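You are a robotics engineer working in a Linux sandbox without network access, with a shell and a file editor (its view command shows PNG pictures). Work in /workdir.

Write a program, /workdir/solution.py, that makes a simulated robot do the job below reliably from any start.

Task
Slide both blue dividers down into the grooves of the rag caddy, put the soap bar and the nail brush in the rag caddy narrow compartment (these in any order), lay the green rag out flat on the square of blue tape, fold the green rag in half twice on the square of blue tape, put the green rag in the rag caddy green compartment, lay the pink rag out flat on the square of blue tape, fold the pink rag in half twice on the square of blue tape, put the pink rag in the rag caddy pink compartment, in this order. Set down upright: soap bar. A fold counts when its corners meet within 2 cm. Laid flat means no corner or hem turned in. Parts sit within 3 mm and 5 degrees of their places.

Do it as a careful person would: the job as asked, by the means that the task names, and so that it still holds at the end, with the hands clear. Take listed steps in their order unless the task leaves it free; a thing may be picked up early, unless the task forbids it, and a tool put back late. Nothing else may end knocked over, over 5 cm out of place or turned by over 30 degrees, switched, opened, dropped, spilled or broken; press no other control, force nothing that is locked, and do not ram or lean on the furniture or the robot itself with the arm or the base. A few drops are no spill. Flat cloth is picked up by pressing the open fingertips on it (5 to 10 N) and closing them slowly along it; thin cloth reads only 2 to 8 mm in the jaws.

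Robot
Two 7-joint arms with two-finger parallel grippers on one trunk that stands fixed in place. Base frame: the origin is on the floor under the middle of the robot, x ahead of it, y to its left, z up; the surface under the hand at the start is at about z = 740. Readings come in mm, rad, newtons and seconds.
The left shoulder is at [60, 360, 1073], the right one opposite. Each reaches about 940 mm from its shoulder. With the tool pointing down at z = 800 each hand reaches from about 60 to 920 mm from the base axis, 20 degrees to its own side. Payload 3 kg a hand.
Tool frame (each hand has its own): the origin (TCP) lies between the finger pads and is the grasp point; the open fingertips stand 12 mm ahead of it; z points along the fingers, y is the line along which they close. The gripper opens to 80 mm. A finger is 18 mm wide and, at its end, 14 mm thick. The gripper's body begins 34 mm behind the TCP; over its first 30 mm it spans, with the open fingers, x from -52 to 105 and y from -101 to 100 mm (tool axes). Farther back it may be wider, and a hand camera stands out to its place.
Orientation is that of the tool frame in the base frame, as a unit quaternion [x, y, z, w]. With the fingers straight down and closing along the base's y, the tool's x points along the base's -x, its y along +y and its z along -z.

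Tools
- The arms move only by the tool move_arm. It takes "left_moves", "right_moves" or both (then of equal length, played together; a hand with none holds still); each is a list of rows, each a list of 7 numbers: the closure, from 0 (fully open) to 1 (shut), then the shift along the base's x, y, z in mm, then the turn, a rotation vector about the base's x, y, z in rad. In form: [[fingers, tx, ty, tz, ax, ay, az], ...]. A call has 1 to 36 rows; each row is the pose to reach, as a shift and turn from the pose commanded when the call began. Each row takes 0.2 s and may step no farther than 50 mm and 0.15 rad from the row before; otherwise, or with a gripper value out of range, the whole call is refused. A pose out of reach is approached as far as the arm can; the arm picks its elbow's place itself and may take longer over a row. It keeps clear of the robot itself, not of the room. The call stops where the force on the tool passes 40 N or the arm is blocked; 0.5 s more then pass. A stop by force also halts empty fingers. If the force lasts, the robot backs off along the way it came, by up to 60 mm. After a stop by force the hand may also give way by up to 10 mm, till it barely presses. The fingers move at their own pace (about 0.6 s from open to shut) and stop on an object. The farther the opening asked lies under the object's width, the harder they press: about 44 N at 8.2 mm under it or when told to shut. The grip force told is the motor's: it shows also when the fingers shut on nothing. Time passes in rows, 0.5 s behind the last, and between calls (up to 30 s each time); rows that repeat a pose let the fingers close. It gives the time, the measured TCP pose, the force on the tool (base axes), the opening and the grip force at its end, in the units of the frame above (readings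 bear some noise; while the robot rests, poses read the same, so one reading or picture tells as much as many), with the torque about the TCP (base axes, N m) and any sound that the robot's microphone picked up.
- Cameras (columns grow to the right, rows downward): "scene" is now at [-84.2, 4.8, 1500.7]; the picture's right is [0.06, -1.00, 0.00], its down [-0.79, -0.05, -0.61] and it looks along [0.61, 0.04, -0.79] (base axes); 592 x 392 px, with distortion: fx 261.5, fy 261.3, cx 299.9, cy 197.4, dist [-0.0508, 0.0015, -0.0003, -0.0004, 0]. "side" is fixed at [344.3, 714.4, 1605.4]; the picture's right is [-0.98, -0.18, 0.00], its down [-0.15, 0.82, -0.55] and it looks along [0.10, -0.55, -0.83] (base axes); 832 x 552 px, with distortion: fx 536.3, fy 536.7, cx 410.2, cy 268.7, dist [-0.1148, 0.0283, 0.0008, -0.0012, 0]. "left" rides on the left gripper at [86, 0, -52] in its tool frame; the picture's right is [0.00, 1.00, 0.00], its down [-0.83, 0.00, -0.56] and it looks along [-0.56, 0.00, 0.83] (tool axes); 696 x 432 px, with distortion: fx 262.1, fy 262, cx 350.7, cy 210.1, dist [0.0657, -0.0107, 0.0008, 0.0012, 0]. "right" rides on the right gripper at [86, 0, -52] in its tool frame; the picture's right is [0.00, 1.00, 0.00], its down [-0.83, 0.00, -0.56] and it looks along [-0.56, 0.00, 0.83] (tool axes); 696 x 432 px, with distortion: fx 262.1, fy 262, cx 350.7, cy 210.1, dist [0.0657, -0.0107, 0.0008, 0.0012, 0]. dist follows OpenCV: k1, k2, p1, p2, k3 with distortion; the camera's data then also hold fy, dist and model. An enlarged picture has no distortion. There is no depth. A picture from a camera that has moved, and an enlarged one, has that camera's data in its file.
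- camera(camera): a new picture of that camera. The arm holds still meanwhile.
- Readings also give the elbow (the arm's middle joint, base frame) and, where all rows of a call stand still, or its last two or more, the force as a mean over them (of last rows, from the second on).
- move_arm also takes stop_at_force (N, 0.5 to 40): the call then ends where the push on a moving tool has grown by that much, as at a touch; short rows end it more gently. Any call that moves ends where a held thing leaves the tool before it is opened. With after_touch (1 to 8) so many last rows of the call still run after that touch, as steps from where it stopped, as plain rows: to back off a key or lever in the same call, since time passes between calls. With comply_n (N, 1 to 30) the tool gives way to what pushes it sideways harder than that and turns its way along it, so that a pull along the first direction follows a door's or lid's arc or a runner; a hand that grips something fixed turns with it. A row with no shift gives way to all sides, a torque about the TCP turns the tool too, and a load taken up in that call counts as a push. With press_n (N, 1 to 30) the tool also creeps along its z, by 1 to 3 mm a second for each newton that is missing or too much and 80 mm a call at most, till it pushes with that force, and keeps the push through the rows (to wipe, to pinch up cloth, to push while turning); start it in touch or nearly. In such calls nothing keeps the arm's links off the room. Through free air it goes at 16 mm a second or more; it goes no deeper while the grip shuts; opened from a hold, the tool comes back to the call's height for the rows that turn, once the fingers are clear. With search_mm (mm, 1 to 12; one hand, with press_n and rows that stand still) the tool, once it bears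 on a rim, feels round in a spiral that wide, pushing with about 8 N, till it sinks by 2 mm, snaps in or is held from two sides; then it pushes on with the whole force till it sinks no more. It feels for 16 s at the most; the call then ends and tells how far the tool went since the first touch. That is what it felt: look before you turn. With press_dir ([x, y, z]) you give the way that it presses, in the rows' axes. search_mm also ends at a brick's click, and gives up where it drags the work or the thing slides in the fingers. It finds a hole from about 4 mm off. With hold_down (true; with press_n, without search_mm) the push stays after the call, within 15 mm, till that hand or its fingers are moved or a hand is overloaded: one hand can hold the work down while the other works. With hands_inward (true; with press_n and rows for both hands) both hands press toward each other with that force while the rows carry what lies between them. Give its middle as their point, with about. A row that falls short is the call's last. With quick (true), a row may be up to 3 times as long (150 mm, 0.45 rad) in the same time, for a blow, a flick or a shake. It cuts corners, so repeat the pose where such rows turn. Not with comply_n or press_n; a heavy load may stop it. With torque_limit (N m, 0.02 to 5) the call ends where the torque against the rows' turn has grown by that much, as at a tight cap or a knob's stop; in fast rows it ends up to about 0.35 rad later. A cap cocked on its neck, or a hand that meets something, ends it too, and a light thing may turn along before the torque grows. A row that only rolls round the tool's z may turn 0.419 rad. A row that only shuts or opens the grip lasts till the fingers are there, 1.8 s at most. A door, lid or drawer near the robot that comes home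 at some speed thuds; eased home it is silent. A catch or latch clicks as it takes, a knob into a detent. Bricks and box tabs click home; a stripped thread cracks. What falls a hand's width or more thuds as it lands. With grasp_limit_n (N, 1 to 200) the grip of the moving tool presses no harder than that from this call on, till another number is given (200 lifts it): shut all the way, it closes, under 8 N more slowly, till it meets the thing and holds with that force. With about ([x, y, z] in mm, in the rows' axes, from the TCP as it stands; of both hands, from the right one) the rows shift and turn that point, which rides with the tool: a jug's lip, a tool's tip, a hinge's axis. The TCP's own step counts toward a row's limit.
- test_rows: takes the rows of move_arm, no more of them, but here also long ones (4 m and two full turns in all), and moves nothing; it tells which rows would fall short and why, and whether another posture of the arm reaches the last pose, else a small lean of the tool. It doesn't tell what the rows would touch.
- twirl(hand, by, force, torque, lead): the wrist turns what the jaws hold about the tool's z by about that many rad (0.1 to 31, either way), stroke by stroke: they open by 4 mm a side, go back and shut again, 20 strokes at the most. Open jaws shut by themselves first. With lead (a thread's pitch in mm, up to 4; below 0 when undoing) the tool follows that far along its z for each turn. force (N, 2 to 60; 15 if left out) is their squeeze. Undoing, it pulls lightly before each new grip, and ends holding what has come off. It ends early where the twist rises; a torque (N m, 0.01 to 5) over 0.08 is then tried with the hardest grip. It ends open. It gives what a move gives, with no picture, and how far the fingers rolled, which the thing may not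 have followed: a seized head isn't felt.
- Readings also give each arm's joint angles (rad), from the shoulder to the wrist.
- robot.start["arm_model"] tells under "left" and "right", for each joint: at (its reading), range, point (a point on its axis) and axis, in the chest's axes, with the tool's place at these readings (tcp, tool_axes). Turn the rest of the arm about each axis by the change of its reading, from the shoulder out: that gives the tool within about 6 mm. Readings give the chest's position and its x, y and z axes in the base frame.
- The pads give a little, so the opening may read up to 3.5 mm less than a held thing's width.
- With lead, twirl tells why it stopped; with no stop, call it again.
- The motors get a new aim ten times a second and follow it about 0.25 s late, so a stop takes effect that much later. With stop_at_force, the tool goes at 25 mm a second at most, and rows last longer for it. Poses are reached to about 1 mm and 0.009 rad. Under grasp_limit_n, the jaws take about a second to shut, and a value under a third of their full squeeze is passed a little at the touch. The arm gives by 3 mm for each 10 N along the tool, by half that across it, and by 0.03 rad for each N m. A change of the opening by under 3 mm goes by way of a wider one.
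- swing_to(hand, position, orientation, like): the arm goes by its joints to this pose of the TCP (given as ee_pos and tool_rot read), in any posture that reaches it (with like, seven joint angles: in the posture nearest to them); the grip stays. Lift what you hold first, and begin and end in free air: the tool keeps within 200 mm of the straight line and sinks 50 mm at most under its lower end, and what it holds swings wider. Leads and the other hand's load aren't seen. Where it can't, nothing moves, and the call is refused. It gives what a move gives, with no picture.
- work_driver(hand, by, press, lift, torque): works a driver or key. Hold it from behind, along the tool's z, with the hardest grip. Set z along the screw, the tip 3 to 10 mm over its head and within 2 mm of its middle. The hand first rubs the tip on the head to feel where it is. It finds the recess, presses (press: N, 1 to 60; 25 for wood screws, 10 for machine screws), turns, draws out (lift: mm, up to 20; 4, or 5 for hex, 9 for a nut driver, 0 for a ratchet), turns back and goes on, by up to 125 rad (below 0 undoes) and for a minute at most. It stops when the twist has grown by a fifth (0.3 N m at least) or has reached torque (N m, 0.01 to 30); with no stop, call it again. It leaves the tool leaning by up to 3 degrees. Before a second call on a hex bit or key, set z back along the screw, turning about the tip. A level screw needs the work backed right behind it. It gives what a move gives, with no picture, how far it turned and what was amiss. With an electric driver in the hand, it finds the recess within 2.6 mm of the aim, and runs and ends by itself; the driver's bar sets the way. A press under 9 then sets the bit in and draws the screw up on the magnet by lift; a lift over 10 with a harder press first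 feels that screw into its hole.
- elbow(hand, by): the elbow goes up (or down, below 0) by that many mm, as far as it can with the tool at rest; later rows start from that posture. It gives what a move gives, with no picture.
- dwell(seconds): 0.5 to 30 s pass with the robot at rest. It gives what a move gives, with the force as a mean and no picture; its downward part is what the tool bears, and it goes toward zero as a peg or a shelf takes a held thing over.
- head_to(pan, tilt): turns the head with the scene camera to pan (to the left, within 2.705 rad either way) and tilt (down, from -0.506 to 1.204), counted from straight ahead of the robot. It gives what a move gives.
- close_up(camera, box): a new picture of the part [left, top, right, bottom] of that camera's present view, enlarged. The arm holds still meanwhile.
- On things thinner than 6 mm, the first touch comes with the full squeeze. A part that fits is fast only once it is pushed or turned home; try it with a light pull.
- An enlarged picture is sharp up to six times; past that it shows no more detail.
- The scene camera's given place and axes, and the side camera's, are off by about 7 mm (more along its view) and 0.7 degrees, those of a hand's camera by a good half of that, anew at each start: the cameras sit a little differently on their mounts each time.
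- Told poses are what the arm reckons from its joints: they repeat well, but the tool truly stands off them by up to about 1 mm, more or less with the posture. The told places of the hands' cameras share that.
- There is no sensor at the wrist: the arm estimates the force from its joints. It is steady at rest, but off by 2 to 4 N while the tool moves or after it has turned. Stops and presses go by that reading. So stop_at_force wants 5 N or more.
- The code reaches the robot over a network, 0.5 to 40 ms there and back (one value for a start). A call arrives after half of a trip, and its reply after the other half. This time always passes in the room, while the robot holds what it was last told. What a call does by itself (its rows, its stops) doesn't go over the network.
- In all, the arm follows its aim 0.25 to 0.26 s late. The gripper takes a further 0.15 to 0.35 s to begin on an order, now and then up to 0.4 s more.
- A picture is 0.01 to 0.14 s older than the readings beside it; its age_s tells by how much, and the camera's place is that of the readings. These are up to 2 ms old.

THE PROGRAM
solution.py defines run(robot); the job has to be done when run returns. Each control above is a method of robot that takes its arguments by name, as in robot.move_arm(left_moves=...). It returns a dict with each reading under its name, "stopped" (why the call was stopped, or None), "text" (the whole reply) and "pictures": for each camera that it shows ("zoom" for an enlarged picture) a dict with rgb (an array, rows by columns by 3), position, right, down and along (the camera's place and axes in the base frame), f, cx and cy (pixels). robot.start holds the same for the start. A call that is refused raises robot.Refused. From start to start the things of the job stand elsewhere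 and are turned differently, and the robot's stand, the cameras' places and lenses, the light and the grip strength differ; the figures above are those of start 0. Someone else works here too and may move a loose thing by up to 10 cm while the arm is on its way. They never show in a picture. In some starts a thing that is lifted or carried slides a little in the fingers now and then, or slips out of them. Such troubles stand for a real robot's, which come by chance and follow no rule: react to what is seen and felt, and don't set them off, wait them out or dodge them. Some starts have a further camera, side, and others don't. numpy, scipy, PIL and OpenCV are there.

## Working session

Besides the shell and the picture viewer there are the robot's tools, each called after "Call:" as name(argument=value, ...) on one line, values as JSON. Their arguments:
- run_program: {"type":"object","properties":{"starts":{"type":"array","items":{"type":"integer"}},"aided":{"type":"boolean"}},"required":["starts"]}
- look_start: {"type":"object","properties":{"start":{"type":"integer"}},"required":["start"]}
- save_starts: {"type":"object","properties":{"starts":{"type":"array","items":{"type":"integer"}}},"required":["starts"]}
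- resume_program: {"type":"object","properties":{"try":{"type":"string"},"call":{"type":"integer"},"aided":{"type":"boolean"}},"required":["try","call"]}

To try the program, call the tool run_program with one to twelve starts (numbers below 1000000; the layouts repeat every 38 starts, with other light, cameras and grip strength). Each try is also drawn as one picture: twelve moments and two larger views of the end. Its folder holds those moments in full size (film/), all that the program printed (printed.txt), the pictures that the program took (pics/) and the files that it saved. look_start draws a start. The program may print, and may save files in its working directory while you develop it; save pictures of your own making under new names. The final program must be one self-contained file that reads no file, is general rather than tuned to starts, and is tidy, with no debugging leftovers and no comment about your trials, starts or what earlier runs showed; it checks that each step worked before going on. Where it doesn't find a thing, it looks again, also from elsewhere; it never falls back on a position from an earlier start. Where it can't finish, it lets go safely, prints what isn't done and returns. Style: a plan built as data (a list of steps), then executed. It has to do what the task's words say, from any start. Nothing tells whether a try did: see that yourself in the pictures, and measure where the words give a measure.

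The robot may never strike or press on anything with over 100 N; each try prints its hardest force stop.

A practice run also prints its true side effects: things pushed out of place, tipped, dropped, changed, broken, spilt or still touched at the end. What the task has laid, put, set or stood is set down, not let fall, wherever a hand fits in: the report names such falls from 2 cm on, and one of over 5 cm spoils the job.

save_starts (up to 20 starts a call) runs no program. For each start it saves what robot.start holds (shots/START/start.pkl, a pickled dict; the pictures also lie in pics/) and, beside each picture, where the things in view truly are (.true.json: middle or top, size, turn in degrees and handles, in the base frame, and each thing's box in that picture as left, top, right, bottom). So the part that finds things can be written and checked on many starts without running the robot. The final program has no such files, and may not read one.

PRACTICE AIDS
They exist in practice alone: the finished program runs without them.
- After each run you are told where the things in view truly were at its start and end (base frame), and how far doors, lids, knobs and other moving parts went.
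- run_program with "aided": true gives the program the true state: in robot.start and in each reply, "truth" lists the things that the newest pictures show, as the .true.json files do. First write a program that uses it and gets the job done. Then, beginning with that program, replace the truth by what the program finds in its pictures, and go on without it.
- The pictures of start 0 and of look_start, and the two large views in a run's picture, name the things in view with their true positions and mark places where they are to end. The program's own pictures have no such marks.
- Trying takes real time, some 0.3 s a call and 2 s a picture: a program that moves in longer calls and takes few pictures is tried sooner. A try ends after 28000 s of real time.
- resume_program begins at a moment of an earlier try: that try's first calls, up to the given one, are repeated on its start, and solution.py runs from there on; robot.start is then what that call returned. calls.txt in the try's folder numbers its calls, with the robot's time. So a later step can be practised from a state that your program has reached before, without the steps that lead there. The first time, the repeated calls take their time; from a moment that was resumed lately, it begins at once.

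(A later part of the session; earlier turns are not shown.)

Call:
run_program(starts=[0,3,5,7,9,10,13,15,16,17,18,19], aided=true)

```text
start 0: the program ran to its end; ended at 459 s after 248 calls; force stops 0; side effects: none; picture: runs/042_start0/film.png
truly, at the start (base frame, mm): rag caddy middle [506.0, 347.0, 760.0], turned 117.0 degrees; divider middle [553.0, 33.0, 769.0], turned 16.0 degrees; divider middle [541.0, 76.0, 769.0], turned 16.0 degrees; soap bar middle [676.0, 90.0, 764.0], turned 106.0 degrees; rag caddy narrow compartment top [351.0, 269.0, 746.0], turned 117.0 degrees; nail brush middle [737.0, 107.0, 764.0], turned 106.0 degrees; green rag middle [355.0, -306.0, 757.0], its own corners [[285.0, -381.0, 741.0], [346.0, -305.0, 741.0], [380.0, -184.0, 741.0], [313.0, -342.0, 742.0]], 26% lying open; square of blue tape top [440.0, -40.0, 740.0], turned -90.0 degrees; rag caddy green compartment top [604.0, 395.0, 746.0], turned 117.0 degrees; pink rag middle [601.0, -301.0, 761.0], its own corners [[634.0, -337.0, 746.0], [663.0, -238.0, 766.0], [635.0, -250.0, 762.0], [533.0, -394.0, 741.0]], 29% lying open; rag caddy pink compartment top [449.0, 318.0, 746.0], turned 117.0 degrees; divider board middle [610.0, 72.0, 750.0], turned 16.0 degrees
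truly, at the end (base frame, mm): rag caddy middle [584.0, 388.0, 760.0], turned 117.0 degrees; divider middle [604.0, 398.0, 769.0], turned -63.0 degrees; divider middle [560.0, -120.0, 743.0], turned 18.0 degrees; soap bar middle [679.0, 83.0, 764.0], turned 108.0 degrees; rag caddy narrow compartment top [429.0, 310.0, 746.0], turned 117.0 degrees; nail brush middle [739.0, 104.0, 764.0], turned 109.0 degrees; green rag middle [355.0, -306.0, 757.0], its own corners [[285.0, -381.0, 741.0], [346.0, -305.0, 741.0], [380.0, -184.0, 741.0], [313.0, -342.0, 742.0]], 26% lying open; square of blue tape top [440.0, -40.0, 740.0], turned -90.0 degrees; rag caddy green compartment top [682.0, 437.0, 746.0], turned 117.0 degrees; pink rag middle [601.0, -301.0, 761.0], its own corners [[634.0, -337.0, 746.0], [663.0, -238.0, 766.0], [635.0, -250.0, 762.0], [533.0, -394.0, 741.0]], 29% lying open; rag caddy pink compartment top [527.0, 359.0, 746.0], turned 117.0 degrees
TROUBLE second divider the divider cannot be taken up again

start 3: the program ran to its end; ended at 622 s after 309 calls; force stops 3, the hardest at 40 N; side effects: none; picture: runs/042_start3/film.png
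truly, at the start (base frame, mm): rag caddy middle [581.0, 298.0, 760.0], turned -88.0 degrees; divider middle [411.0, 23.0, 769.0], turned 4.0 degrees; divider middle [408.0, 67.0, 769.0], turned 4.0 degrees; soap bar middle [542.0, 54.0, 764.0], turned 94.0 degrees; rag caddy narrow compartment top [755.0, 303.0, 746.0], turned -88.0 degrees; nail brush middle [606.0, 59.0, 764.0], turned 94.0 degrees; green rag middle [343.0, -391.0, 760.0], its own corners [[272.0, -456.0, 743.0], [325.0, -395.0, 741.0], [350.0, -285.0, 741.0], [295.0, -420.0, 777.0]], 23% lying open; square of blue tape top [440.0, -90.0, 740.0], turned -90.0 degrees; rag caddy green compartment top [472.0, 295.0, 746.0], turned -88.0 degrees; pink rag middle [554.0, -365.0, 760.0], its own corners [[580.0, -396.0, 741.0], [568.0, -279.0, 743.0], [569.0, -268.0, 742.0], [457.0, -458.0, 741.0]], 35% lying open; rag caddy pink compartment top [646.0, 300.0, 746.0], turned -88.0 degrees; divider board middle [475.0, 50.0, 750.0], turned 4.0 degrees
truly, at the end (base frame, mm): rag caddy middle [580.0, 302.0, 760.0], turned -88.0 degrees; divider middle [558.0, 301.0, 769.0], turned 92.0 degrees; divider middle [732.0, 306.0, 769.0], turned -88.0 degrees; soap bar middle [756.0, 273.0, 764.0], turned 92.0 degrees; rag caddy narrow compartment top [754.0, 307.0, 746.0], turned -88.0 degrees; nail brush middle [753.0, 357.0, 764.0], turned 90.0 degrees; green rag middle [343.0, -391.0, 760.0], its own corners [[272.0, -456.0, 743.0], [325.0, -395.0, 741.0], [350.0, -285.0, 741.0], [295.0, -420.0, 777.0]], 23% lying open; square of blue tape top [440.0, -90.0, 740.0], turned -90.0 degrees; rag caddy green compartment top [471.0, 299.0, 746.0], turned -88.0 degrees; pink rag middle [554.0, -365.0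, 760.0], its own corners [[580.0, -396.0, 741.0], [568.0, -279.0, 743.0], [569.0, -268.0, 742.0], [457.0, -458.0, 741.0]], 35% lying open; rag caddy pink compartment top [645.0, 304.0, 746.0], turned -88.0 degrees

start 5: the program ran to its end; ended at 544 s after 270 calls; force stops 0; side effects: rag brush was dropped, not set down; nail brush was let fall 23 cm into its place; picture: runs/042_start5/film.png
truly, at the start (base frame, mm): rag caddy middle [487.0, 253.0, 760.0], turned -7.0 degrees; divider middle [669.0, -135.0, 769.0], turned -7.0 degrees; divider middle [674.0, -91.0, 769.0], turned -7.0 degrees; soap bar middle [804.0, -130.0, 764.0], turned 83.0 degrees; rag caddy narrow compartment top [509.0, 425.0, 746.0], turned -7.0 degrees; nail brush middle [867.0, -138.0, 764.0], turned 83.0 degrees; green rag middle [363.0, -427.0, 757.0], its own corners [[308.0, -514.0, 741.0], [348.0, -432.0, 741.0], [369.0, -308.0, 741.0], [330.0, -474.0, 743.0]], 26% lying open; square of blue tape top [440.0, -90.0, 740.0], turned -90.0 degrees; rag caddy green compartment top [473.0, 145.0, 746.0], turned -7.0 degrees; pink rag middle [531.0, -476.0, 757.0], its own corners [[538.0, -525.0, 742.0], [594.0, -384.0, 744.0], [513.0, -381.0, 741.0], [442.0, -576.0, 741.0]], 35% lying open; rag caddy pink compartment top [495.0, 317.0, 746.0], turned -7.0 degrees; divider board middle [736.0, -121.0, 750.0], turned -7.0 degrees
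truly, at the end (base frame, mm): rag caddy middle [483.0, 373.0, 760.0], turned -8.0 degrees; divider middle [480.0, 351.0, 769.0], turned -8.0 degrees; divider middle [503.0, 523.0, 769.0], turned 172.0 degrees; soap bar middle [641.0, -32.0, 764.0], turned 82.0 degrees; rag caddy narrow compartment top [506.0, 545.0, 746.0], turned -8.0 degrees; nail brush middle [504.0, 489.0, 764.0], turned -177.0 degrees; green rag middle [363.0, -427.0, 757.0], its own corners [[308.0, -514.0, 741.0], [348.0, -432.0, 741.0], [369.0, -308.0, 741.0], [330.0, -474.0, 743.0]], 26% lying open; square of blue tape top [440.0, -90.0, 740.0], turned -90.0 degrees; rag caddy green compartment top [468.0, 265.0, 746.0], turned -8.0 degrees; pink rag middle [531.0, -476.0, 757.0], its own corners [[538.0, -525.0, 742.0], [594.0, -384.0, 744.0], [513.0, -381.0, 741.0], [442.0, -576.0, 741.0]], 35% lying open; rag caddy pink compartment top [491.0, 437.0, 746.0], turned -8.0 degrees
TROUBLE brush the nail brush is not in sight

start 7: the program ran to its end; ended at 660 s after 352 calls; force stops 1, the hardest at 40 N; side effects: none; picture: runs/042_start7/film.png
truly, at the start (base frame, mm): rag caddy middle [426.0, 270.0, 760.0], turned 16.0 degrees; divider middle [817.0, 86.0, 769.0], turned -137.0 degrees; divider middle [847.0, 54.0, 769.0], turned -137.0 degrees; soap bar middle [734.0, -20.0, 764.0], turned -47.0 degrees; rag caddy narrow compartment top [378.0, 437.0, 746.0], turned 16.0 degrees; nail brush middle [688.0, -64.0, 764.0], turned -47.0 degrees; green rag middle [342.0, -401.0, 758.0], its own corners [[287.0, -483.0, 742.0], [326.0, -406.0, 741.0], [331.0, -285.0, 741.0], [345.0, -462.0, 762.0]], 25% lying open; square of blue tape top [440.0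, -90.0, 740.0], turned -90.0 degrees; rag caddy green compartment top [456.0, 165.0, 746.0], turned 16.0 degrees; pink rag middle [551.0, -442.0, 756.0], its own corners [[591.0, -467.0, 741.0], [577.0, -343.0, 742.0], [569.0, -385.0, 743.0], [483.0, -537.0, 741.0]], 36% lying open; rag caddy pink compartment top [408.0, 332.0, 746.0], turned 16.0 degrees; divider board middle [784.0, 26.0, 750.0], turned -137.0 degrees
truly, at the end (base frame, mm): rag caddy middle [465.0, 388.0, 760.0], turned 16.0 degrees; divider middle [471.0, 368.0, 769.0], turned 16.0 degrees; divider middle [424.0, 534.0, 769.0], turned -164.0 degrees; soap bar middle [654.0, 20.0, 764.0], turned -47.0 degrees; rag caddy narrow compartment top [417.0, 555.0, 746.0], turned 16.0 degrees; nail brush middle [438.0, 0.0, 753.0], turned 165.0 degrees; green rag middle [342.0, -401.0, 758.0], its own corners [[287.0, -483.0, 742.0], [326.0, -406.0, 741.0], [331.0, -285.0, 741.0], [345.0, -462.0, 762.0]], 25% lying open; square of blue tape top [440.0, -90.0, 740.0], turned -90.0 degrees; rag caddy green compartment top [495.0, 284.0, 746.0], turned 16.0 degrees; pink rag middle [551.0, -442.0, 756.0], its own corners [[591.0, -467.0, 741.0], [577.0, -343.0, 742.0], [569.0, -385.0, 743.0], [483.0, -537.0, 741.0]], 36% lying open; rag caddy pink compartment top [447.0, 451.0, 746.0], turned 16.0 degrees
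TROUBLE brush the nail brush cannot be taken up again

start 9: the program ran to its end; ended at 353 s after 197 calls; force stops 0; side effects: rag brush was dropped, not set down; nail brush was let fall 26 cm into its place; picture: runs/042_start9/film.png
truly, at the start (base frame, mm): rag caddy middle [537.0, 158.0, 760.0], turned -92.0 degrees; divider middle [626.0, -60.0, 769.0], turned -117.0 degrees; divider middle [665.0, -80.0, 769.0], turned -117.0 degrees; soap bar middle [585.0, -188.0, 764.0], turned -27.0 degrees; rag caddy narrow compartment top [710.0, 151.0, 746.0], turned -92.0 degrees; nail brush middle [555.0, -245.0, 764.0], turned -27.0 degrees; green rag middle [408.0, -467.0, 757.0], its own corners [[345.0, -547.0, 742.0], [378.0, -486.0, 741.0], [434.0, -354.0, 741.0], [403.0, -498.0, 779.0]], 24% lying open; square of blue tape top [490.0, -140.0, 740.0], turned -90.0 degrees; rag caddy green compartment top [428.0, 163.0, 746.0], turned -92.0 degrees; pink rag middle [588.0, -491.0, 757.0], its own corners [[590.0, -538.0, 741.0], [635.0, -411.0, 746.0], [600.0, -448.0, 759.0], [528.0, -607.0, 741.0]], 32% lying open; rag caddy pink compartment top [601.0, 156.0, 746.0], turned -92.0 degrees; divider board middle [616.0, -128.0, 750.0], turned -117.0 degrees
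truly, at the end (base frame, mm): rag caddy middle [533.0, 219.0, 760.0], turned -94.0 degrees; divider middle [512.0, 220.0, 769.0], turned -94.0 degrees; divider middle [684.0, 208.0, 769.0], turned -94.0 degrees; soap bar middle [570.0, -174.0, 764.0], turned -27.0 degrees; rag caddy narrow compartment top [706.0, 207.0, 746.0], turned -94.0 degrees; nail brush middle [536.0, -34.0, 758.0], turned 109.0 degrees; green rag middle [408.0, -467.0, 757.0], its own corners [[345.0, -547.0, 742.0], [378.0, -486.0, 741.0], [434.0, -354.0, 741.0], [403.0, -498.0, 779.0]], 24% lying open; square of blue tape top [490.0, -140.0, 740.0], turned -90.0 degrees; rag caddy green compartment top [425.0, 226.0, 746.0], turned -94.0 degrees; pink rag middle [588.0, -491.0, 757.0], its own corners [[590.0, -538.0, 741.0], [635.0, -411.0, 746.0], [600.0, -448.0, 759.0], [528.0, -607.0, 741.0]], 32% lying open; rag caddy pink compartment top [598.0, 214.0, 746.0], turned -94.0 degrees
TROUBLE brush the nail brush is not in sight

start 10: the program ran to its end; ended at 448 s after 245 calls; force stops 0; side effects: none; picture: runs/042_start10/film.png
truly, at the start (base frame, mm): rag caddy middle [466.0, 194.0, 760.0], turned -6.0 degrees; divider middle [784.0, -186.0, 769.0], turned 78.0 degrees; divider middle [741.0, -177.0, 769.0], turned 78.0 degrees; soap bar middle [790.0, -51.0, 764.0], turned 168.0 degrees; rag caddy narrow compartment top [486.0, 366.0, 746.0], turned -6.0 degrees; nail brush middle [804.0, 11.0, 764.0], turned 168.0 degrees; green rag middle [302.0, -333.0, 757.0], its own corners [[250.0, -422.0, 741.0], [284.0, -345.0, 741.0], [299.0, -208.0, 741.0], [285.0, -367.0, 775.0]], 26% lying open; square of blue tape top [390.0, -40.0, 740.0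], turned -90.0 degrees; rag caddy green compartment top [454.0, 85.0, 746.0], turned -6.0 degrees; pink rag middle [529.0, -393.0, 757.0], its own corners [[548.0, -436.0, 741.0], [577.0, -316.0, 744.0], [550.0, -292.0, 773.0], [427.0, -434.0, 741.0]], 37% lying open; rag caddy pink compartment top [473.0, 258.0, 746.0], turned -6.0 degrees
truly, at the end (base frame, mm): rag caddy middle [465.0, 432.0, 760.0], turned -7.0 degrees; divider middle [462.0, 411.0, 769.0], turned 173.0 degrees; divider middle [487.0, 454.0, 769.0], turned 165.0 degrees; soap bar middle [651.0, 9.0, 764.0], turned 168.0 degrees; rag caddy narrow compartment top [486.0, 604.0, 746.0], turned -7.0 degrees; nail brush middle [665.0, 71.0, 764.0], turned 168.0 degrees; green rag middle [302.0, -333.0, 757.0], its own corners [[250.0, -422.0, 741.0], [284.0, -345.0, 741.0], [299.0, -208.0, 741.0], [285.0, -367.0, 775.0]], 26% lying open; square of blue tape top [390.0, -40.0, 740.0], turned -90.0 degrees; rag caddy green compartment top [451.0, 324.0, 746.0], turned -7.0 degrees; pink rag middle [529.0, -393.0, 757.0], its own corners [[548.0, -436.0, 741.0], [577.0, -316.0, 744.0], [550.0, -292.0, 773.0], [427.0, -434.0, 741.0]], 37% lying open; rag caddy pink compartment top [472.0, 496.0, 746.0], turned -7.0 degrees
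TROUBLE second divider the divider cannot be taken up again

start 13: the program ran to its end; ended at 515 s after 260 calls; force stops 0; side effects: none; picture: runs/042_start13/film.png
truly, at the start (base frame, mm): rag caddy middle [612.0, 223.0, 760.0], turned 75.0 degrees; divider middle [828.0, -83.0, 769.0], turned -94.0 degrees; divider middle [872.0, -86.0, 769.0], turned -94.0 degrees; soap bar middle [841.0, -217.0, 764.0], turned -4.0 degrees; rag caddy narrow compartment top [444.0, 267.0, 746.0], turned 75.0 degrees; nail brush middle [837.0, -281.0, 764.0], turned -4.0 degrees; green rag middle [351.0, -393.0, 757.0], its own corners [[315.0, -489.0, 741.0], [326.0, -415.0, 741.0], [320.0, -277.0, 741.0], [331.0, -465.0, 761.0]], 26% lying open; square of blue tape top [440.0, -90.0, 740.0], turned -90.0 degrees; rag caddy green compartment top [717.0, 196.0, 746.0], turned 75.0 degrees; pink rag middle [541.0, -398.0, 758.0], its own corners [[589.0, -446.0, 741.0], [600.0, -308.0, 748.0], [562.0, -336.0, 756.0], [459.0, -473.0, 741.0]], 36% lying open; rag caddy pink compartment top [549.0, 240.0, 746.0], turned 75.0 degrees
truly, at the end (base frame, mm): rag caddy middle [610.0, 224.0, 760.0], turned 76.0 degrees; divider middle [632.0, 218.0, 769.0], turned 76.0 degrees; divider middle [464.0, 260.0, 769.0], turned -104.0 degrees; soap bar middle [450.0, 298.0, 764.0], turned 76.0 degrees; rag caddy narrow compartment top [442.0, 266.0, 746.0], turned 76.0 degrees; nail brush middle [430.0, 216.0, 764.0], turned 76.0 degrees; green rag middle [351.0, -393.0, 757.0], its own corners [[315.0, -489.0, 741.0], [326.0, -415.0, 741.0], [320.0, -277.0, 741.0], [331.0, -465.0, 761.0]], 26% lying open; square of blue tape top [440.0, -90.0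, 740.0], turned -90.0 degrees; rag caddy green compartment top [716.0, 197.0, 746.0], turned 76.0 degrees; pink rag middle [541.0, -398.0, 758.0], its own corners [[589.0, -446.0, 741.0], [600.0, -308.0, 748.0], [562.0, -336.0, 756.0], [459.0, -473.0, 741.0]], 36% lying open; rag caddy pink compartment top [548.0, 239.0, 746.0], turned 76.0 degrees

start 15: the program ran to its end; ended at 457 s after 234 calls; force stops 0; side effects: none; picture: runs/042_start15/film.png
truly, at the start (base frame, mm): rag caddy middle [595.0, 381.0, 760.0], turned -157.0 degrees; divider middle [456.0, 34.0, 769.0], turned -6.0 degrees; divider middle [461.0, 78.0, 769.0], turned -6.0 degrees; soap bar middle [591.0, 42.0, 764.0], turned 84.0 degrees; rag caddy narrow compartment top [663.0, 222.0, 746.0], turned -157.0 degrees; nail brush middle [654.0, 36.0, 764.0], turned 84.0 degrees; green rag middle [412.0, -363.0, 758.0], its own corners [[329.0, -404.0, 741.0], [396.0, -362.0, 741.0], [446.0, -252.0, 741.0], [351.0, -416.0, 757.0]], 25% lying open; square of blue tape top [490.0, -40.0, 740.0], turned -90.0 degrees; rag caddy green compartment top [552.0, 481.0, 746.0], turned -157.0 degrees; pink rag middle [646.0, -340.0, 758.0], its own corners [[669.0, -381.0, 741.0], [672.0, -261.0, 743.0], [626.0, -237.0, 741.0], [584.0, -453.0, 741.0]], 34% lying open; rag caddy pink compartment top [620.0, 322.0, 746.0], turned -157.0 degrees; divider board middle [523.0, 49.0, 750.0], turned -6.0 degrees
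truly, at the end (base frame, mm): rag caddy middle [594.0, 382.0, 760.0], turned -157.0 degrees; divider middle [586.0, 402.0, 769.0], turned 23.0 degrees; divider middle [653.0, 243.0, 769.0], turned 23.0 degrees; soap bar middle [631.0, 210.0, 764.0], turned 22.0 degrees; rag caddy narrow compartment top [662.0, 222.0, 746.0], turned -157.0 degrees; nail brush middle [709.0, 241.0, 764.0], turned 22.0 degrees; green rag middle [412.0, -363.0, 758.0], its own corners [[329.0, -404.0, 741.0], [396.0, -362.0, 741.0], [446.0, -252.0, 741.0], [351.0, -416.0, 757.0]], 25% lying open; square of blue tape top [490.0, -40.0, 740.0], turned -90.0 degrees; rag caddy green compartment top [552.0, 482.0, 746.0], turned -157.0 degrees; pink rag middle [646.0, -340.0, 758.0], its own corners [[669.0, -381.0, 741.0], [672.0, -261.0, 743.0], [626.0, -237.0, 741.0], [584.0, -453.0, 741.0]], 34% lying open; rag caddy pink compartment top [619.0, 322.0, 746.0], turned -157.0 degrees

start 16: the program ran to its end; ended at 401 s after 216 calls; force stops 0; side effects: none; picture: runs/042_start16/film.png
truly, at the start (base frame, mm): rag caddy middle [470.0, 263.0, 760.0], turned -31.0 degrees; divider middle [788.0, 40.0, 769.0], turned 44.0 degrees; divider middle [758.0, 72.0, 769.0], turned 44.0 degrees; soap bar middle [869.0, 148.0, 764.0], turned 134.0 degrees; rag caddy narrow compartment top [559.0, 412.0, 746.0], turned -31.0 degrees; nail brush middle [915.0, 193.0, 764.0], turned 134.0 degrees; green rag middle [400.0, -414.0, 757.0], its own corners [[324.0, -495.0, 741.0], [386.0, -414.0, 741.0], [448.0, -299.0, 741.0], [341.0, -454.0, 747.0]], 27% lying open; square of blue tape top [490.0, -40.0, 740.0], turned -90.0 degrees; rag caddy green compartment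 top [414.0, 170.0, 746.0], turned -31.0 degrees; pink rag middle [652.0, -344.0, 757.0], its own corners [[683.0, -378.0, 741.0], [670.0, -256.0, 743.0], [629.0, -242.0, 762.0], [604.0, -472.0, 741.0]], 36% lying open; rag caddy pink compartment top [503.0, 319.0, 746.0], turned -31.0 degrees; divider board middle [820.0, 101.0, 750.0], turned 44.0 degrees
truly, at the end (base frame, mm): rag caddy middle [472.0, 265.0, 760.0], turned -30.0 degrees; divider middle [461.0, 246.0, 769.0], turned 150.0 degrees; divider middle [548.0, 395.0, 769.0], turned 150.0 degrees; soap bar middle [590.0, 398.0, 764.0], turned 149.0 degrees; rag caddy narrow compartment top [559.0, 414.0, 746.0], turned -30.0 degrees; nail brush middle [518.0, 440.0, 764.0], turned 149.0 degrees; green rag middle [400.0, -414.0, 757.0], its own corners [[324.0, -495.0, 741.0], [386.0, -414.0, 741.0], [448.0, -299.0, 741.0], [341.0, -454.0, 747.0]], 27% lying open; square of blue tape top [490.0, -40.0, 740.0], turned -90.0 degrees; rag caddy green compartment top [416.0, 171.0, 746.0], turned -30.0 degrees; pink rag middle [652.0, -344.0, 757.0], its own corners [[683.0, -378.0, 741.0], [670.0, -256.0, 743.0], [629.0, -242.0, 762.0], [604.0, -472.0, 741.0]], 36% lying open; rag caddy pink compartment top [504.0, 320.0, 746.0], turned -30.0 degrees

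start 17: the program ran to its end; ended at 474 s after 245 calls; force stops 0; side effects: none; picture: runs/042_start17/film.png
truly, at the start (base frame, mm): rag caddy middle [618.0, 219.0, 760.0], turned 175.0 degrees; divider middle [590.0, -145.0, 769.0], turned -13.0 degrees; divider middle [600.0, -102.0, 769.0], turned -13.0 degrees; soap bar middle [725.0, -153.0, 764.0], turned 77.0 degrees; rag caddy narrow compartment top [602.0, 46.0, 746.0], turned 175.0 degrees; nail brush middle [787.0, -167.0, 764.0], turned 77.0 degrees; green rag middle [375.0, -333.0, 758.0], its own corners [[338.0, -415.0, 757.0], [369.0, -339.0, 741.0], [362.0, -215.0, 741.0], [361.0, -412.0, 762.0]], 23% lying open; square of blue tape top [490.0, -40.0, 740.0], turned -90.0 degrees; rag caddy green compartment top [629.0, 327.0, 746.0], turned 175.0 degrees; pink rag middle [591.0, -348.0, 758.0], its own corners [[639.0, -396.0, 741.0], [650.0, -258.0, 748.0], [612.0, -286.0, 756.0], [509.0, -423.0, 741.0]], 36% lying open; rag caddy pink compartment top [612.0, 154.0, 746.0], turned 175.0 degrees; divider board middle [659.0, -138.0, 750.0], turned -13.0 degrees
truly, at the end (base frame, mm): rag caddy middle [699.0, 414.0, 760.0], turned 174.0 degrees; divider middle [454.0, -45.0, 746.0], turned -19.0 degrees; divider middle [502.0, 27.0, 769.0], turned -19.0 degrees; soap bar middle [620.0, -39.0, 764.0], turned 71.0 degrees; rag caddy narrow compartment top [679.0, 242.0, 746.0], turned 174.0 degrees; nail brush middle [681.0, -60.0, 764.0], turned 71.0 degrees; green rag middle [375.0, -333.0, 758.0], its own corners [[338.0, -415.0, 757.0], [369.0, -339.0, 741.0], [362.0, -215.0, 741.0], [361.0, -412.0, 762.0]], 23% lying open; square of blue tape top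 [490.0, -40.0, 740.0], turned -90.0 degrees; rag caddy green compartment top [711.0, 523.0, 746.0], turned 174.0 degrees; pink rag middle [591.0, -348.0, 758.0], its own corners [[639.0, -396.0, 741.0], [650.0, -258.0, 748.0], [612.0, -286.0, 756.0], [509.0, -423.0, 741.0]], 36% lying open; rag caddy pink compartment top [692.0, 350.0, 746.0], turned 174.0 degrees
TROUBLE first divider the divider cannot be taken up again

start 18: the program ran to its end; ended at 778 s after 380 calls; force stops 0; side effects: none; picture: runs/042_start18/film.png
truly, at the start (base frame, mm): rag caddy middle [564.0, 298.0, 760.0], turned -17.0 degrees; divider middle [669.0, -39.0, 769.0], turned 4.0 degrees; divider middle [666.0, 5.0, 769.0], turned 4.0 degrees; soap bar middle [800.0, -7.0, 764.0], turned 94.0 degrees; rag caddy narrow compartment top [616.0, 463.0, 746.0], turned -17.0 degrees; nail brush middle [864.0, -2.0, 764.0], turned 94.0 degrees; green rag middle [494.0, -357.0, 757.0], its own corners [[426.0, -438.0, 743.0], [465.0, -370.0, 741.0], [523.0, -248.0, 741.0], [499.0, -369.0, 782.0]], 26% lying open; square of blue tape top [540.0, -90.0, 740.0], turned -90.0 degrees; rag caddy green compartment top [531.0, 194.0, 746.0], turned -17.0 degrees; pink rag middle [664.0, -430.0, 757.0], its own corners [[670.0, -453.0, 741.0], [691.0, -343.0, 744.0], [649.0, -323.0, 741.0], [575.0, -535.0, 742.0]], 39% lying open; rag caddy pink compartment top [583.0, 359.0, 746.0], turned -17.0 degrees; divider board middle [732.0, -12.0, 750.0], turned 4.0 degrees
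truly, at the end (base frame, mm): rag caddy middle [566.0, 395.0, 760.0], turned -18.0 degrees; divider middle [482.0, -105.0, 743.0], turned -174.0 degrees; divider middle [545.0, 44.0, 769.0], turned 4.0 degrees; soap bar middle [679.0, 32.0, 764.0], turned 94.0 degrees; rag caddy narrow compartment top [619.0, 560.0, 746.0], turned -18.0 degrees; nail brush middle [743.0, 37.0, 764.0], turned 94.0 degrees; green rag middle [494.0, -357.0, 757.0], its own corners [[426.0, -438.0, 743.0], [465.0, -370.0, 741.0], [523.0, -248.0, 741.0], [499.0, -369.0, 782.0]], 26% lying open; square of blue tape top [540.0, -90.0, 740.0], turned -90.0 degrees; rag caddy green compartment top [532.0, 291.0, 746.0], turned -18.0 degrees; pink rag middle [664.0, -430.0, 757.0], its own corners [[670.0, -453.0, 741.0], [691.0, -343.0, 744.0], [649.0, -323.0, 741.0], [575.0, -535.0, 742.0]], 39% lying open; rag caddy pink compartment top [586.0, 456.0, 746.0], turned -18.0 degrees
TROUBLE first divider the divider is not in its place

start 19: the program ran to its end; ended at 492 s after 258 calls; force stops 0; side effects: none; picture: runs/042_start19/film.png
truly, at the start (base frame, mm): rag caddy middle [538.0, 204.0, 760.0], turned 160.0 degrees; divider middle [798.0, 80.0, 769.0], turned 96.0 degrees; divider middle [754.0, 75.0, 769.0], turned 96.0 degrees; soap bar middle [761.0, 210.0, 764.0], turned -174.0 degrees; rag caddy narrow compartment top [478.0, 42.0, 746.0], turned 160.0 degrees; nail brush middle [754.0, 274.0, 764.0], turned -174.0 degrees; green rag middle [391.0, -340.0, 759.0], its own corners [[305.0, -371.0, 743.0], [381.0, -335.0, 741.0], [457.0, -239.0, 741.0], [366.0, -384.0, 774.0]], 23% lying open; square of blue tape top [490.0, -40.0,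 740.0], turned -90.0 degrees; rag caddy green compartment top [576.0, 306.0, 746.0], turned 160.0 degrees; pink rag middle [631.0, -290.0, 758.0], its own corners [[641.0, -342.0, 741.0], [682.0, -203.0, 751.0], [659.0, -233.0, 766.0], [574.0, -400.0, 741.0]], 30% lying open; rag caddy pink compartment top [516.0, 144.0, 746.0], turned 160.0 degrees; divider board middle [769.0, 143.0, 750.0], turned 96.0 degrees
truly, at the end (base frame, mm): rag caddy middle [539.0, 205.0, 760.0], turned 160.0 degrees; divider middle [546.0, 226.0, 769.0], turned -20.0 degrees; divider middle [486.0, 64.0, 769.0], turned 160.0 degrees; soap bar middle [448.0, 52.0, 764.0], turned 161.0 degrees; rag caddy narrow compartment top [478.0, 42.0, 746.0], turned 160.0 degrees; nail brush middle [526.0, 24.0, 764.0], turned 160.0 degrees; green rag middle [391.0, -340.0, 759.0], its own corners [[305.0, -371.0, 743.0], [381.0, -335.0, 741.0], [457.0, -239.0, 741.0], [366.0, -384.0, 774.0]], 23% lying open; square of blue tape top [490.0, -40.0, 740.0], turned -90.0 degrees; rag caddy green compartment top [576.0, 307.0, 746.0], turned 160.0 degrees; pink rag middle [631.0, -290.0, 758.0], its own corners [[641.0, -342.0, 741.0], [682.0, -203.0, 751.0], [659.0, -233.0, 766.0], [574.0, -400.0, 741.0]], 30% lying open; rag caddy pink compartment top [516.0, 144.0, 746.0], turned 160.0 degrees
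```

```bash
cd /workdir/runs; for n in 0 10 17; do echo "#### $n"; grep -E "DELIB|FOUND|RECOVER|seize|missed|regrip|in jaws|inserted|misfit|STOP|TEXT|strays" 042_start$n/log.txt | cut -c1-200 | tail -32; done
```

```text
#### 0
127s c86 FOUND divider 0.53 [536.7 104.  750.5] up [-0.01, 0.94, -0.34] yaw -164 err [-4.3 -2.  -2.5] true yaw 16.0 tilt 119
127s c86 RECOVER divider left upright False plain True None
138s c88    STOP in row 15 (left hand): the force on the tool changed by as much as 
164s c104 FOUND divider 0.57 [537.2 103.6 751.2] up [0.02, 0.94, 0.35] yaw 15 err [-2.8 -2.4 -1.8] true yaw 16.0 tilt 119
164s c104 RECOVER divider left upright False plain True None
174s c106    STOP in row 15 (left hand): the force on the tool changed by as much as 
200s c122 FOUND divider 0.56 [536.  104.4 749.2] up [-0.0, 0.95, 0.3] yaw 16 err [-4.  -2.6 -3.8] true yaw 16.0 tilt 119
200s c122 RECOVER divider left upright False plain True None
211s c124    STOP in row 15 (left hand): the force on the tool changed by as much as 
234s c139 FOUND divider 0.57 [536.1 104.  750.4] up [0.01, 0.94, 0.34] yaw 15 err [-3.9 -3.  -2.6] true yaw 16.0 tilt 118
234s c139 RECOVER divider left upright False plain True None
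245s c141    STOP in row 15 (left hand): the force on the tool changed by as much as 
271s c157 FOUND divider 0.52 [536.  101.1 744.7] up [-0.0, 1.0, 0.0] yaw -165 err [-4.  -5.9 -8.3] true yaw 16.0 tilt 118
271s c157 RECOVER divider left upright False plain True None
281s c159    STOP in row 15 (left hand): the force on the tool changed by as much as 
308s c175 FOUND divider 0.55 [536.5 105.3 749.9] up [0.01, 0.95, 0.31] yaw 15 err [-3.5 -1.7 -3.1] true yaw 16.0 tilt 118
308s c175 RECOVER divider left upright False plain True None
318s c177    STOP in row 15 (left hand): the force on the tool changed by as much as 
344s c193 FOUND divider 0.49 [523.4  98.2 744.7] up [-0.01, 1.0, -0.04] yaw -165 err [-15.6  -9.8  -8.3] true yaw 16.0 tilt 118
344s c193 RECOVER divider left upright False plain True ([-2.88, -0.34, 0.04], np.float64(68.0))
351s c195    STOP in row 6 (left hand): the force on the tool changed by as much as w
353s c196 seize divider short 1.5 | l p[553.1 106.1 759.8] y-164.9 F[-0.7  0.4  2.9] w5.4
354s c197    missed 1.5
362s c200    STOP in row 11 (left hand): the force on the tool changed by as much as 
386s c216 FOUND divider 0.41 [534.7 130.3 744. ] up [0.0, 1.0, -0.04] yaw -164 err [-0.3  0.3  1. ] true yaw 15.0 tilt 90
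386s c216 RECOVER divider right upright False plain False ([0.27, -0.45, -0.04], np.float64(68.0))
406s c221 seize divider short 0.5 | r p[469.4 112.3 757. ] y15.6 F[-2.1 -0.2  1. ] w0.0
407s c222    missed 0.5
427s c236 FOUND divider 0.92 [572.8 181.3 743.3] up [-0.0, 1.0, -0.01] yaw -165 err [-1.2  0.3  0.3] true yaw 15.0 tilt 90
427s c236 RECOVER divider left upright False plain True ([0.26, -0.0, -0.01], np.float64(68.0))
442s c239 seize divider short 0.1 | l p[573.1 180.9 753.1] y14.8 F[-0.5 -1.   0.8] w44.6
452s c243    STOP in row 20 (left hand): the force on the tool changed by as much as 
#### 10
125s c72    STOP in row 6 (left hand): the force on the tool changed by as much as w
125s c72 inserted short 1.3 | l p[444.4 412.6 779.5] y-6.9 F[-0.6  2.3  1. ] w5.4
129s c76 misfits [-0.4 -0.2]
139s c81 seize divider short 0.3 | l p[605.  -99.6 779.3] y-102.0 F[0.8 0.3 1.8] w5.4
147s c84 DELIBERATE divider 0.8
170s c99 FOUND divider 0.91 [493.8 450.7 764.9] up [-0.17, 0.98, 0.09] yaw 165 err [ 1.8  0.7 -4.1] true yaw 164.0 tilt 92
170s c99 RECOVER divider left upright False plain True None
180s c101    STOP in row 12 (left hand): the force on the tool changed by as much as 
204s c117 FOUND divider 0.92 [491.1 452.  763.3] up [-0.18, -0.98, -0.04] yaw 164 err [ 0.1  1.  -5.7] true yaw 164.0 tilt 92
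204s c117 RECOVER divider left upright False plain True None
215s c119    STOP in row 13 (left hand): the force on the tool changed by as much as 
238s c134 FOUND divider 0.93 [490.  452.7 764.4] up [-0.18, 0.98, 0.05] yaw 165 err [-0.   0.7 -4.6] true yaw 164.0 tilt 92
238s c134 RECOVER divider left upright False plain True None
248s c136    STOP in row 13 (left hand): the force on the tool changed by as much as 
273s c152 FOUND divider 0.92 [491.7 452.8 764.5] up [-0.16, 0.99, 0.06] yaw 165 err [ 1.7  0.8 -4.5] true yaw 164.0 tilt 92
273s c152 RECOVER divider left upright False plain True None
283s c154    STOP in row 13 (left hand): the force on the tool changed by as much as 
305s c169 FOUND divider 0.92 [491.  452.9 763. ] up [-0.16, -0.99, -0.04] yaw 165 err [ 2.  -0.1 -6. ] true yaw 164.0 tilt 92
305s c169 RECOVER divider left upright False plain True None
315s c171    STOP in row 13 (left hand): the force on the tool changed by as much as 
338s c187 FOUND divider 0.93 [489.7 454.  764.4] up [-0.17, 0.98, 0.05] yaw 165 err [ 0.7  1.  -4.6] true yaw 164.0 tilt 92
338s c187 RECOVER divider left upright False plain True None
347s c189    STOP in row 12 (left hand): the force on the tool changed by as much as 
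368s c204 FOUND divider 0.93 [489.  454.  764.1] up [-0.17, -0.98, -0.05] yaw 165 err [-0.   1.  -4.9] true yaw 164.0 tilt 92
368s c204 RECOVER divider left upright False plain True None
377s c206    STOP in row 13 (left hand): the force on the tool changed by as much as 
399s c221 FOUND divider 0.93 [487.  454.4 762.8] up [-0.17, 0.98, 0.07] yaw 164 err [-1.   0.4 -6.2] true yaw 164.0 tilt 92
399s c221 RECOVER divider left upright False plain True None
408s c223    STOP in row 13 (left hand): the force on the tool changed by as much as 
432s c239 FOUND divider 0.93 [488.3 454.7 764.1] up [-0.17, 0.98, 0.03] yaw 165 err [ 0.3  0.7 -4.9] true yaw 165.0 tilt 92
432s c239 RECOVER divider left upright False plain True None
442s c241    STOP in row 13 (left hand): the force on the tool changed by as much as 
#### 17
166s c95 FOUND divider 0.72 [474.7 -25.  754.2] up [-0.0, 0.98, -0.2] yaw 167 err [-3.3 -2.  -8.8] true yaw -13.0 tilt 90
166s c95 RECOVER divider left upright False plain True None
177s c97    STOP in row 14 (left hand): the force on the tool changed by as much as 
201s c112 FOUND divider 0.78 [474.9   4.2 750. ] up [0.01, 0.96, -0.29] yaw 160 err [ -3.1  -2.8 -13. ] true yaw -19.0 tilt 90
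201s c112 RECOVER divider left upright False plain True None
211s c114    STOP in row 15 (left hand): the force on the tool changed by as much as 
234s c128    strays left 9 of 13 (array([ 325.4,  411.5, 1256. ]), np.float64(191.1689908046549)) [-0.49, 0.88, 1.27, 2.1, -1.04, 1.03, -2.2] now 151.0
239s c131 FOUND divider 0.76 [462.8 -25.9 752.2] up [-0.0, 0.88, 0.48] yaw 161 err [ 1.8  1.1 -4.8] true yaw -19.0 tilt 48
239s c131 RECOVER divider left upright False plain True None
248s c133    STOP in row 15 (left hand): the force on the tool changed by as much as 
270s c146    strays left 5 of 13 (array([ 331.1,  396.9, 1251. ]), np.float64(191.82923330927764)) [-0.43, 0.9, 1.27, 2.08, -1.05, 1.04, -1.69] now 171.0
274s c149 FOUND divider 0.9 [456.1 -37.2 748.9] up [-0.0, 0.95, 0.3] yaw 161 err [-0.9  1.8 -4.1] true yaw -19.0 tilt 62
274s c149 RECOVER divider left upright False plain True None
284s c151    STOP in row 15 (left hand): the force on the tool changed by as much as 
304s c164    strays left 8 of 12 (array([ 335.2,  385.2, 1246.6]), np.float64(191.32826802448747)) [-0.38, 0.91, 1.27, 2.06, -1.05, 1.05, -2.08] now 160.0
308s c167 FOUND divider 0.94 [455.3 -41.  744.4] up [-0.0, 1.0, 0.05] yaw 161 err [-0.7  1.  -1.6] true yaw -19.0 tilt 81
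308s c167 RECOVER divider left upright False plain True None
318s c169    STOP in row 18 (left hand): the force on the tool changed by as much as 
342s c184 FOUND divider 0.94 [455.7 -42.  743.2] up [0.0, -1.0, 0.01] yaw -19 err [ 0.7  0.  -2.8] true yaw -19.0 tilt 81
342s c184 RECOVER divider left upright False plain True None
352s c186    STOP in row 18 (left hand): the force on the tool changed by as much as 
376s c200    strays left 8 of 13 (array([ 335.9,  381.3, 1246. ]), np.float64(190.22871584020015)) [-0.36, 0.91, 1.26, 2.04, -1.05, 1.06, -2.08] now 159.0
380s c203 FOUND divider 0.94 [452.9 -41.6 743.2] up [-0.0, 1.0, 0.0] yaw 161 err [-2.1  1.4 -2.8] true yaw -19.0 tilt 81
380s c203 RECOVER divider left upright False plain True None
390s c205    STOP in row 18 (left hand): the force on the tool changed by as much as 
411s c218    strays left 9 of 12 (array([ 337.3,  381.8, 1243.8]), np.float64(192.30490194569177)) [-0.36, 0.92, 1.27, 2.05, -1.06, 1.06, -2.21] now 157.0
416s c221 FOUND divider 0.95 [454.5 -43.  743.7] up [-0.0, 1.0, 0.01] yaw 161 err [ 0.5  1.  -2.3] true yaw -19.0 tilt 82
416s c221 RECOVER divider left upright False plain True None
426s c223    STOP in row 18 (left hand): the force on the tool changed by as much as 
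451s c238 FOUND divider 0.95 [454.5 -44.5 743.8] up [0.0, 1.0, 0.04] yaw 161 err [ 0.5  0.5 -2.2] true yaw -19.0 tilt 82
451s c238 RECOVER divider left upright False plain True None
462s c240    STOP in row 18 (left hand): the force on the tool changed by as much as 
```

```bash
cd /workdir/runs; for n in 5 9 7 18; do echo "#### $n"; grep -E "DELIB|FOUND|RECOVER|seize|missed|regrip|in jaws|inserted|misfit|TEXT|set short|DROPPED" 042_start$n/log.txt | cut -c1-190 | tail -$([ $n = 18 ] && echo 40 || ([ $n = 7 ] && echo 22 || echo 9)); done; python3 - <<'EOF'
import cv2,glob,numpy as np
ims=[]
for n,k in ((0,0),(10,0),(17,-1),(5,-1),(9,-1),(7,-1)):
    fs=sorted(glob.glob(f'/workdir/runs/042_start{n}/d*_found.jpg'))
    if n in (5,9): k=-3
    im=cv2.imread(fs[k]); ims.append(cv2.resize(im,(600,522)))
cv2.imwrite('/tmp/m.png',np.vstack([np.hstack(ims[:3]),np.hstack(ims[3:])]))
EOF
```

```text
#### 5
505s c247    missed 20.4
512s c251 seize nail brush short 0.5 | l p[528.7 543.  772.6] y82.1 F[-2.2  2.5  0.4] w0.0
513s c252    missed 0.5
520s c256 seize nail brush short 0.2 | l p[521.5 544.7 772.2] y82.2 F[-0.8  0.1  1.6] w0.0
522s c257    missed 0.2
529s c261 seize nail brush short -0.6 | l p[514.9 544.8 771.5] y81.8 F[ 0.5  1.8 -0.6] w0.0
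530s c262    missed -0.6
538s c266 seize nail brush short 0.2 | l p[507.8 546.2 772.4] y81.8 F[ 0.4 -0.3  0.8] w0.0
539s c267    missed 0.2
#### 9
314s c173    missed 18.4
321s c177 seize nail brush short 0.6 | l p[706.2 184.9 772.6] y-3.9 F[-0.6 -1.6 -0.1] w0.0
322s c178    missed 0.6
329s c182 seize nail brush short 0.6 | l p[706.2 191.7 772.3] y-3.9 F[0.3 1.1 1.3] w0.0
331s c183    missed 0.6
338s c187 seize nail brush short 0.3 | l p[707.5 198.5 772.3] y-3.9 F[ 0.8 -0.8 -1. ] w0.0
339s c188    missed 0.3
346s c192 seize nail brush short -0.1 | l p[707.1 205.8 771.3] y-3.9 F[-1.1  0.7  0.5] w0.0
347s c193    missed -0.1
#### 7
336s c181 seize nail brush short 0.3 | l p[441.6   1.8 757.7] y-110.2 F[0.4 0.6 1. ] w63.7
369s c201 FOUND nail brush 0.58 [442.7  -2.6 755.5] up [0.99, 0.02, -0.11] yaw -15 err [ 2.7 -0.6 -2.5] true yaw 165.0 tilt 0
369s c201 RECOVER nail brush left upright False plain True ([-1.83, 0.24, 0.02], 80)
379s c204 seize nail brush short 0.5 | l p[443.8  -2.5 759.3] y-104.9 F[-0.3  0.2  3.6] w63.7
412s c225 FOUND nail brush 0.58 [442.6   0.6 754.5] up [1.0, 0.03, 0.03] yaw 166 err [ 2.6 -0.4 -3.5] true yaw 165.0 tilt 0
412s c225 RECOVER nail brush left upright False plain False ([-1.82, 0.82, -0.03], 80)
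423s c228 seize nail brush short -0.7 | l p[442.8  -0.  758. ] y-104.3 F[-0.2 -2.1 -0.1] w63.7
457s c248 FOUND nail brush 0.7 [442.    5.3 753.9] up [1.0, -0.01, -0.05] yaw 166 err [2.  0.3 0.9] true yaw 165.0 tilt 90
457s c248 RECOVER nail brush left upright False plain True ([-1.81, 0.05, 0.01], 80)
468s c251 seize nail brush short 0.3 | l p[441.8   5.  755. ] y-103.7 F[ 0.2  0.4 -1. ] w63.7
500s c271 FOUND nail brush 0.71 [439.4   0.8 753.2] up [1.0, -0.0, -0.01] yaw 163 err [ 0.4 -0.2  0.2] true yaw 165.0 tilt 90
500s c271 RECOVER nail brush left upright False plain True ([-1.86, 0.01, 0.0], 80)
511s c274 seize nail brush short 0.5 | l p[439.4   0.4 754.7] y-106.8 F[-1.  -0.1  0.6] w63.7
545s c294 FOUND nail brush 0.7 [439.7   0.3 753.3] up [1.0, -0.0, 0.02] yaw -15 err [0.7 0.3 0.3] true yaw 166.0 tilt 90
545s c294 RECOVER nail brush left upright False plain True ([-1.83, 0.02, -0.0], 80)
556s c297 seize nail brush short 0.3 | l p[440.2  -0.3 754.6] y-105.1 F[-0.1 -1.3  1.7] w63.7
589s c317 FOUND nail brush 0.72 [439.3  -1.  754.1] up [1.0, -0.0, -0.08] yaw 167 err [0.3 0.  1.1] true yaw 167.0 tilt 90
589s c317 RECOVER nail brush left upright False plain True ([-1.8, 0.08, 0.0], 80)
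600s c320 seize nail brush short -0.3 | l p[439.5  -1.3 754.7] y-103.2 F[-1.2 -0.3 -0.3] w63.7
634s c340 FOUND nail brush 0.7 [440.1  -0.1 753.3] up [1.0, -0.0, -0.02] yaw 166 err [ 1.1 -0.1  0.3] true yaw 165.0 tilt 90
634s c340 RECOVER nail brush left upright False plain True ([-1.82, 0.02, 0.0], 80)
644s c343 seize nail brush short 0.1 | l p[439.4   0.2 754.1] y-104.3 F[ 0.9  1.5 -1.2] w63.7
#### 18
372s c187 in jaws slipped True sunk 21.0 doubt 0.59 4.17 support 44 84 [-17.6  -3.8  27.6] [-0.2 -1.5  0.5] divider (126, 133, 0.41) [565.3 369.4 822.8] tilt 1.7 err [  6.3  -5.6 -18.2] true
386s c193 regripped | l p[ 463.3 -143.8  773. ] y10.0 F[ 0.9  0.8 -1.4] w5.6
391s c196 in jaws slipped True sunk 20.3 doubt 0.61 3.74 support 42 90 [-13.7  -4.2  28.5] [-0.2 -1.1  0.4] divider (129, 137, 0.34) [561.4 369.5 822.3] tilt 1.4 err [  4.4  -5.5 -18.7] true
406s c202 regripped | l p[ 459.  -144.4  772.6] y10.1 F[-0.5 -0.9 -0.3] w5.6
411s c205 in jaws slipped True sunk 22.0 doubt 0.65 4.31 support 38 86 [-17.5  -4.1  29.3] [-0.  -1.8  0.5] divider (125, 135, 0.5) [564.2 368.5 821.6] tilt 1.5 err [  5.2  -5.5 -19.4] true 
412s c207 in jaws slipped False sunk 0.8 doubt 0.77 3.94 support 89 90 [-17.5  -4.   29.3] [-0.  -1.8  0.3] divider (130, 135, 0.43) [565.3 372.2 815.2] tilt 0.4 err [  5.3  -5.8 -19.8] true
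425s c212 inserted short -0.0 | l p[544.7 383.4 798.6] y-18.5 F[ 0.3 -0.8  3.4] w5.6
429s c216 misfits None
450s c231 FOUND divider 0.87 [552.9 380.5 787.5] up [-0.21, -0.03, 0.98] yaw -18 err [0.9 0.5 0.5] true yaw 161.0 tilt 168
450s c231 RECOVER divider left upright True plain False ([-0.32, 0.21, -0.03], np.float64(28.0))
461s c234 seize divider short 0.3 | l p[540.2 384.6 802.1] y-18.3 F[-0.9  1.2 -1.3] w5.6
476s c240 regripped | l p[ 461.3 -140.7  773. ] y10.0 F[-0.7  2.7  0.2] w5.6
482s c244 in jaws slipped True sunk 23.4 doubt 0.66 4.82 support 35 82 [-25.1  -4.2  30. ] [ 0.2 -2.4  0.6] divider (124, 131, 0.5) [573.7 365.  820.8] tilt 2.2 err [  8.7  -7.  -20.2] true 
496s c250 regripped | l p[ 470.1 -143.1  772.3] y10.1 F[0. 0. 1.] w5.6
502s c253 in jaws slipped True sunk 20.5 doubt 0.62 3.19 support 42 91 [-10.6  -4.   28.6] [-0.2 -0.8  0.4] divider (127, 139, 0.3) [557.8 370.2 821.5] tilt 0.7 err [  3.8  -4.8 -19.5] true 
516s c259 regripped | l p[ 457.1 -145.7  772.5] y10.4 F[ 1.6 -0.2  0.1] w5.6
522s c262 in jaws slipped True sunk 21.4 doubt 0.63 4.09 support 38 84 [-16.   -3.9  28.4] [-0.2 -1.9  0.5] divider (127, 136, 0.43) [563.4 369.  822.3] tilt 1.5 err [  5.4  -5.  -18.7] true
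536s c268 regripped | l p[ 461.3 -144.   772.4] y10.1 F[ 0.9 -1.2  0.3] w5.6
541s c271 in jaws slipped True sunk 21.2 doubt 0.62 4.15 support 39 83 [-15.9  -4.1  28.2] [-0.1 -1.7  0.5] divider (126, 136, 0.51) [562.8 369.3 822.6] tilt 1.6 err [  5.8  -5.7 -18.4] true
542s c273 in jaws slipped False sunk 1.6 doubt 0.75 3.74 support 82 88 [-15.9  -4.   28.2] [-0.1 -1.7  0.5] divider (128, 136, 0.43) [564.7 372.9 814.8] tilt 0.1 err [  4.7  -5.1 -19.2] true
555s c278 inserted short 0.9 | l p[546.1 382.3 798.5] y-18.4 F[ 2.5 -0.7  3.5] w5.6
560s c282 misfits None
582s c297 FOUND divider 0.86 [554.5 379.1 786.6] up [-0.2, -0.01, 0.98] yaw -19 err [ 1.5 -0.9 -0.4] true yaw 162.0 tilt 168
582s c297 RECOVER divider left upright True plain False ([-0.32, 0.2, -0.01], np.float64(28.0))
594s c300 seize divider short 0.1 | l p[541.9 383.6 800.7] y-18.5 F[ 1.  -1.3 -0.9] w5.6
608s c306 regripped | l p[ 462.2 -141.6  773.2] y10.1 F[ 2.4  1.5 -0.6] w5.6
615s c310 in jaws slipped True sunk 21.8 doubt 0.64 4.38 support 40 85 [-21.9  -4.1  29. ] [-0.1 -1.9  0.6] divider (128, 134, 0.43) [571.8 365.9 821.9] tilt 2.0 err [  7.8  -6.1 -19.1] true
630s c316 regripped | l p[ 466.8 -143.1  773. ] y9.9 F[-1.3 -0.4 -2.2] w5.6
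631s c317 DROPPED divider
652s c331 FOUND divider 0.9 [ 468.1 -167.4  743.1] up [-0.0, 1.0, 0.0] yaw 12 err [1.1 0.6 0.1] true yaw -168.0 tilt 90
652s c331 RECOVER divider right upright False plain False ([-2.93, -0.45, 0.0], np.float64(68.0))
676s c336 seize divider short 0.0 | r p[ 534.5 -153.4  755.5] y192.2 F[-0.3  0.7 -0.3] w45.0
694s c342 seize divider short 0.1 | l p[460.6  56.6 967.9] y-0.1 F[-1.  -0.4  0.6] w5.6
721s c353 regripped | l p[ 477.6 -137.3  773.1] y10.0 F[-1.7 -1.8  0.1] w5.6
727s c357 in jaws slipped True sunk 21.6 doubt 0.62 4.46 support 39 85 [-24.4  -3.9  28.6] [-0.2 -1.9  0.6] divider (97, 100, 0.18) [573.8 366.3 822.6] tilt 1.9 err [  8.8  -6.7 -18.4] true 
742s c363 regripped | l p[ 469.8 -143.5  772.6] y10.3 F[-1.  -2.6  0.3] w5.6
747s c366 in jaws slipped True sunk 21.9 doubt 0.60 2.69 support 37 107 [-9.9 -4.8 31.2] [ 0.  -0.1  0.2] divider (125, 140, 0.33) [557.7 370.2 819.7] tilt 0.3 err [  2.7  -4.8 -21.3] true t
762s c372 regripped | l p[ 455.2 -145.3  772.6] y9.9 F[-1.4 -1.6 -1.2] w5.6
767s c375 in jaws slipped True sunk 22.3 doubt 0.61 4.45 support 40 85 [-20.1  -4.   29.2] [ 0.  -1.8  0.6] divider (125, 133, 0.5) [566.6 368.6 821. ] tilt 1.6 err [  6.6  -6.4 -20. ] true 
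773s c377 DROPPED divider
```

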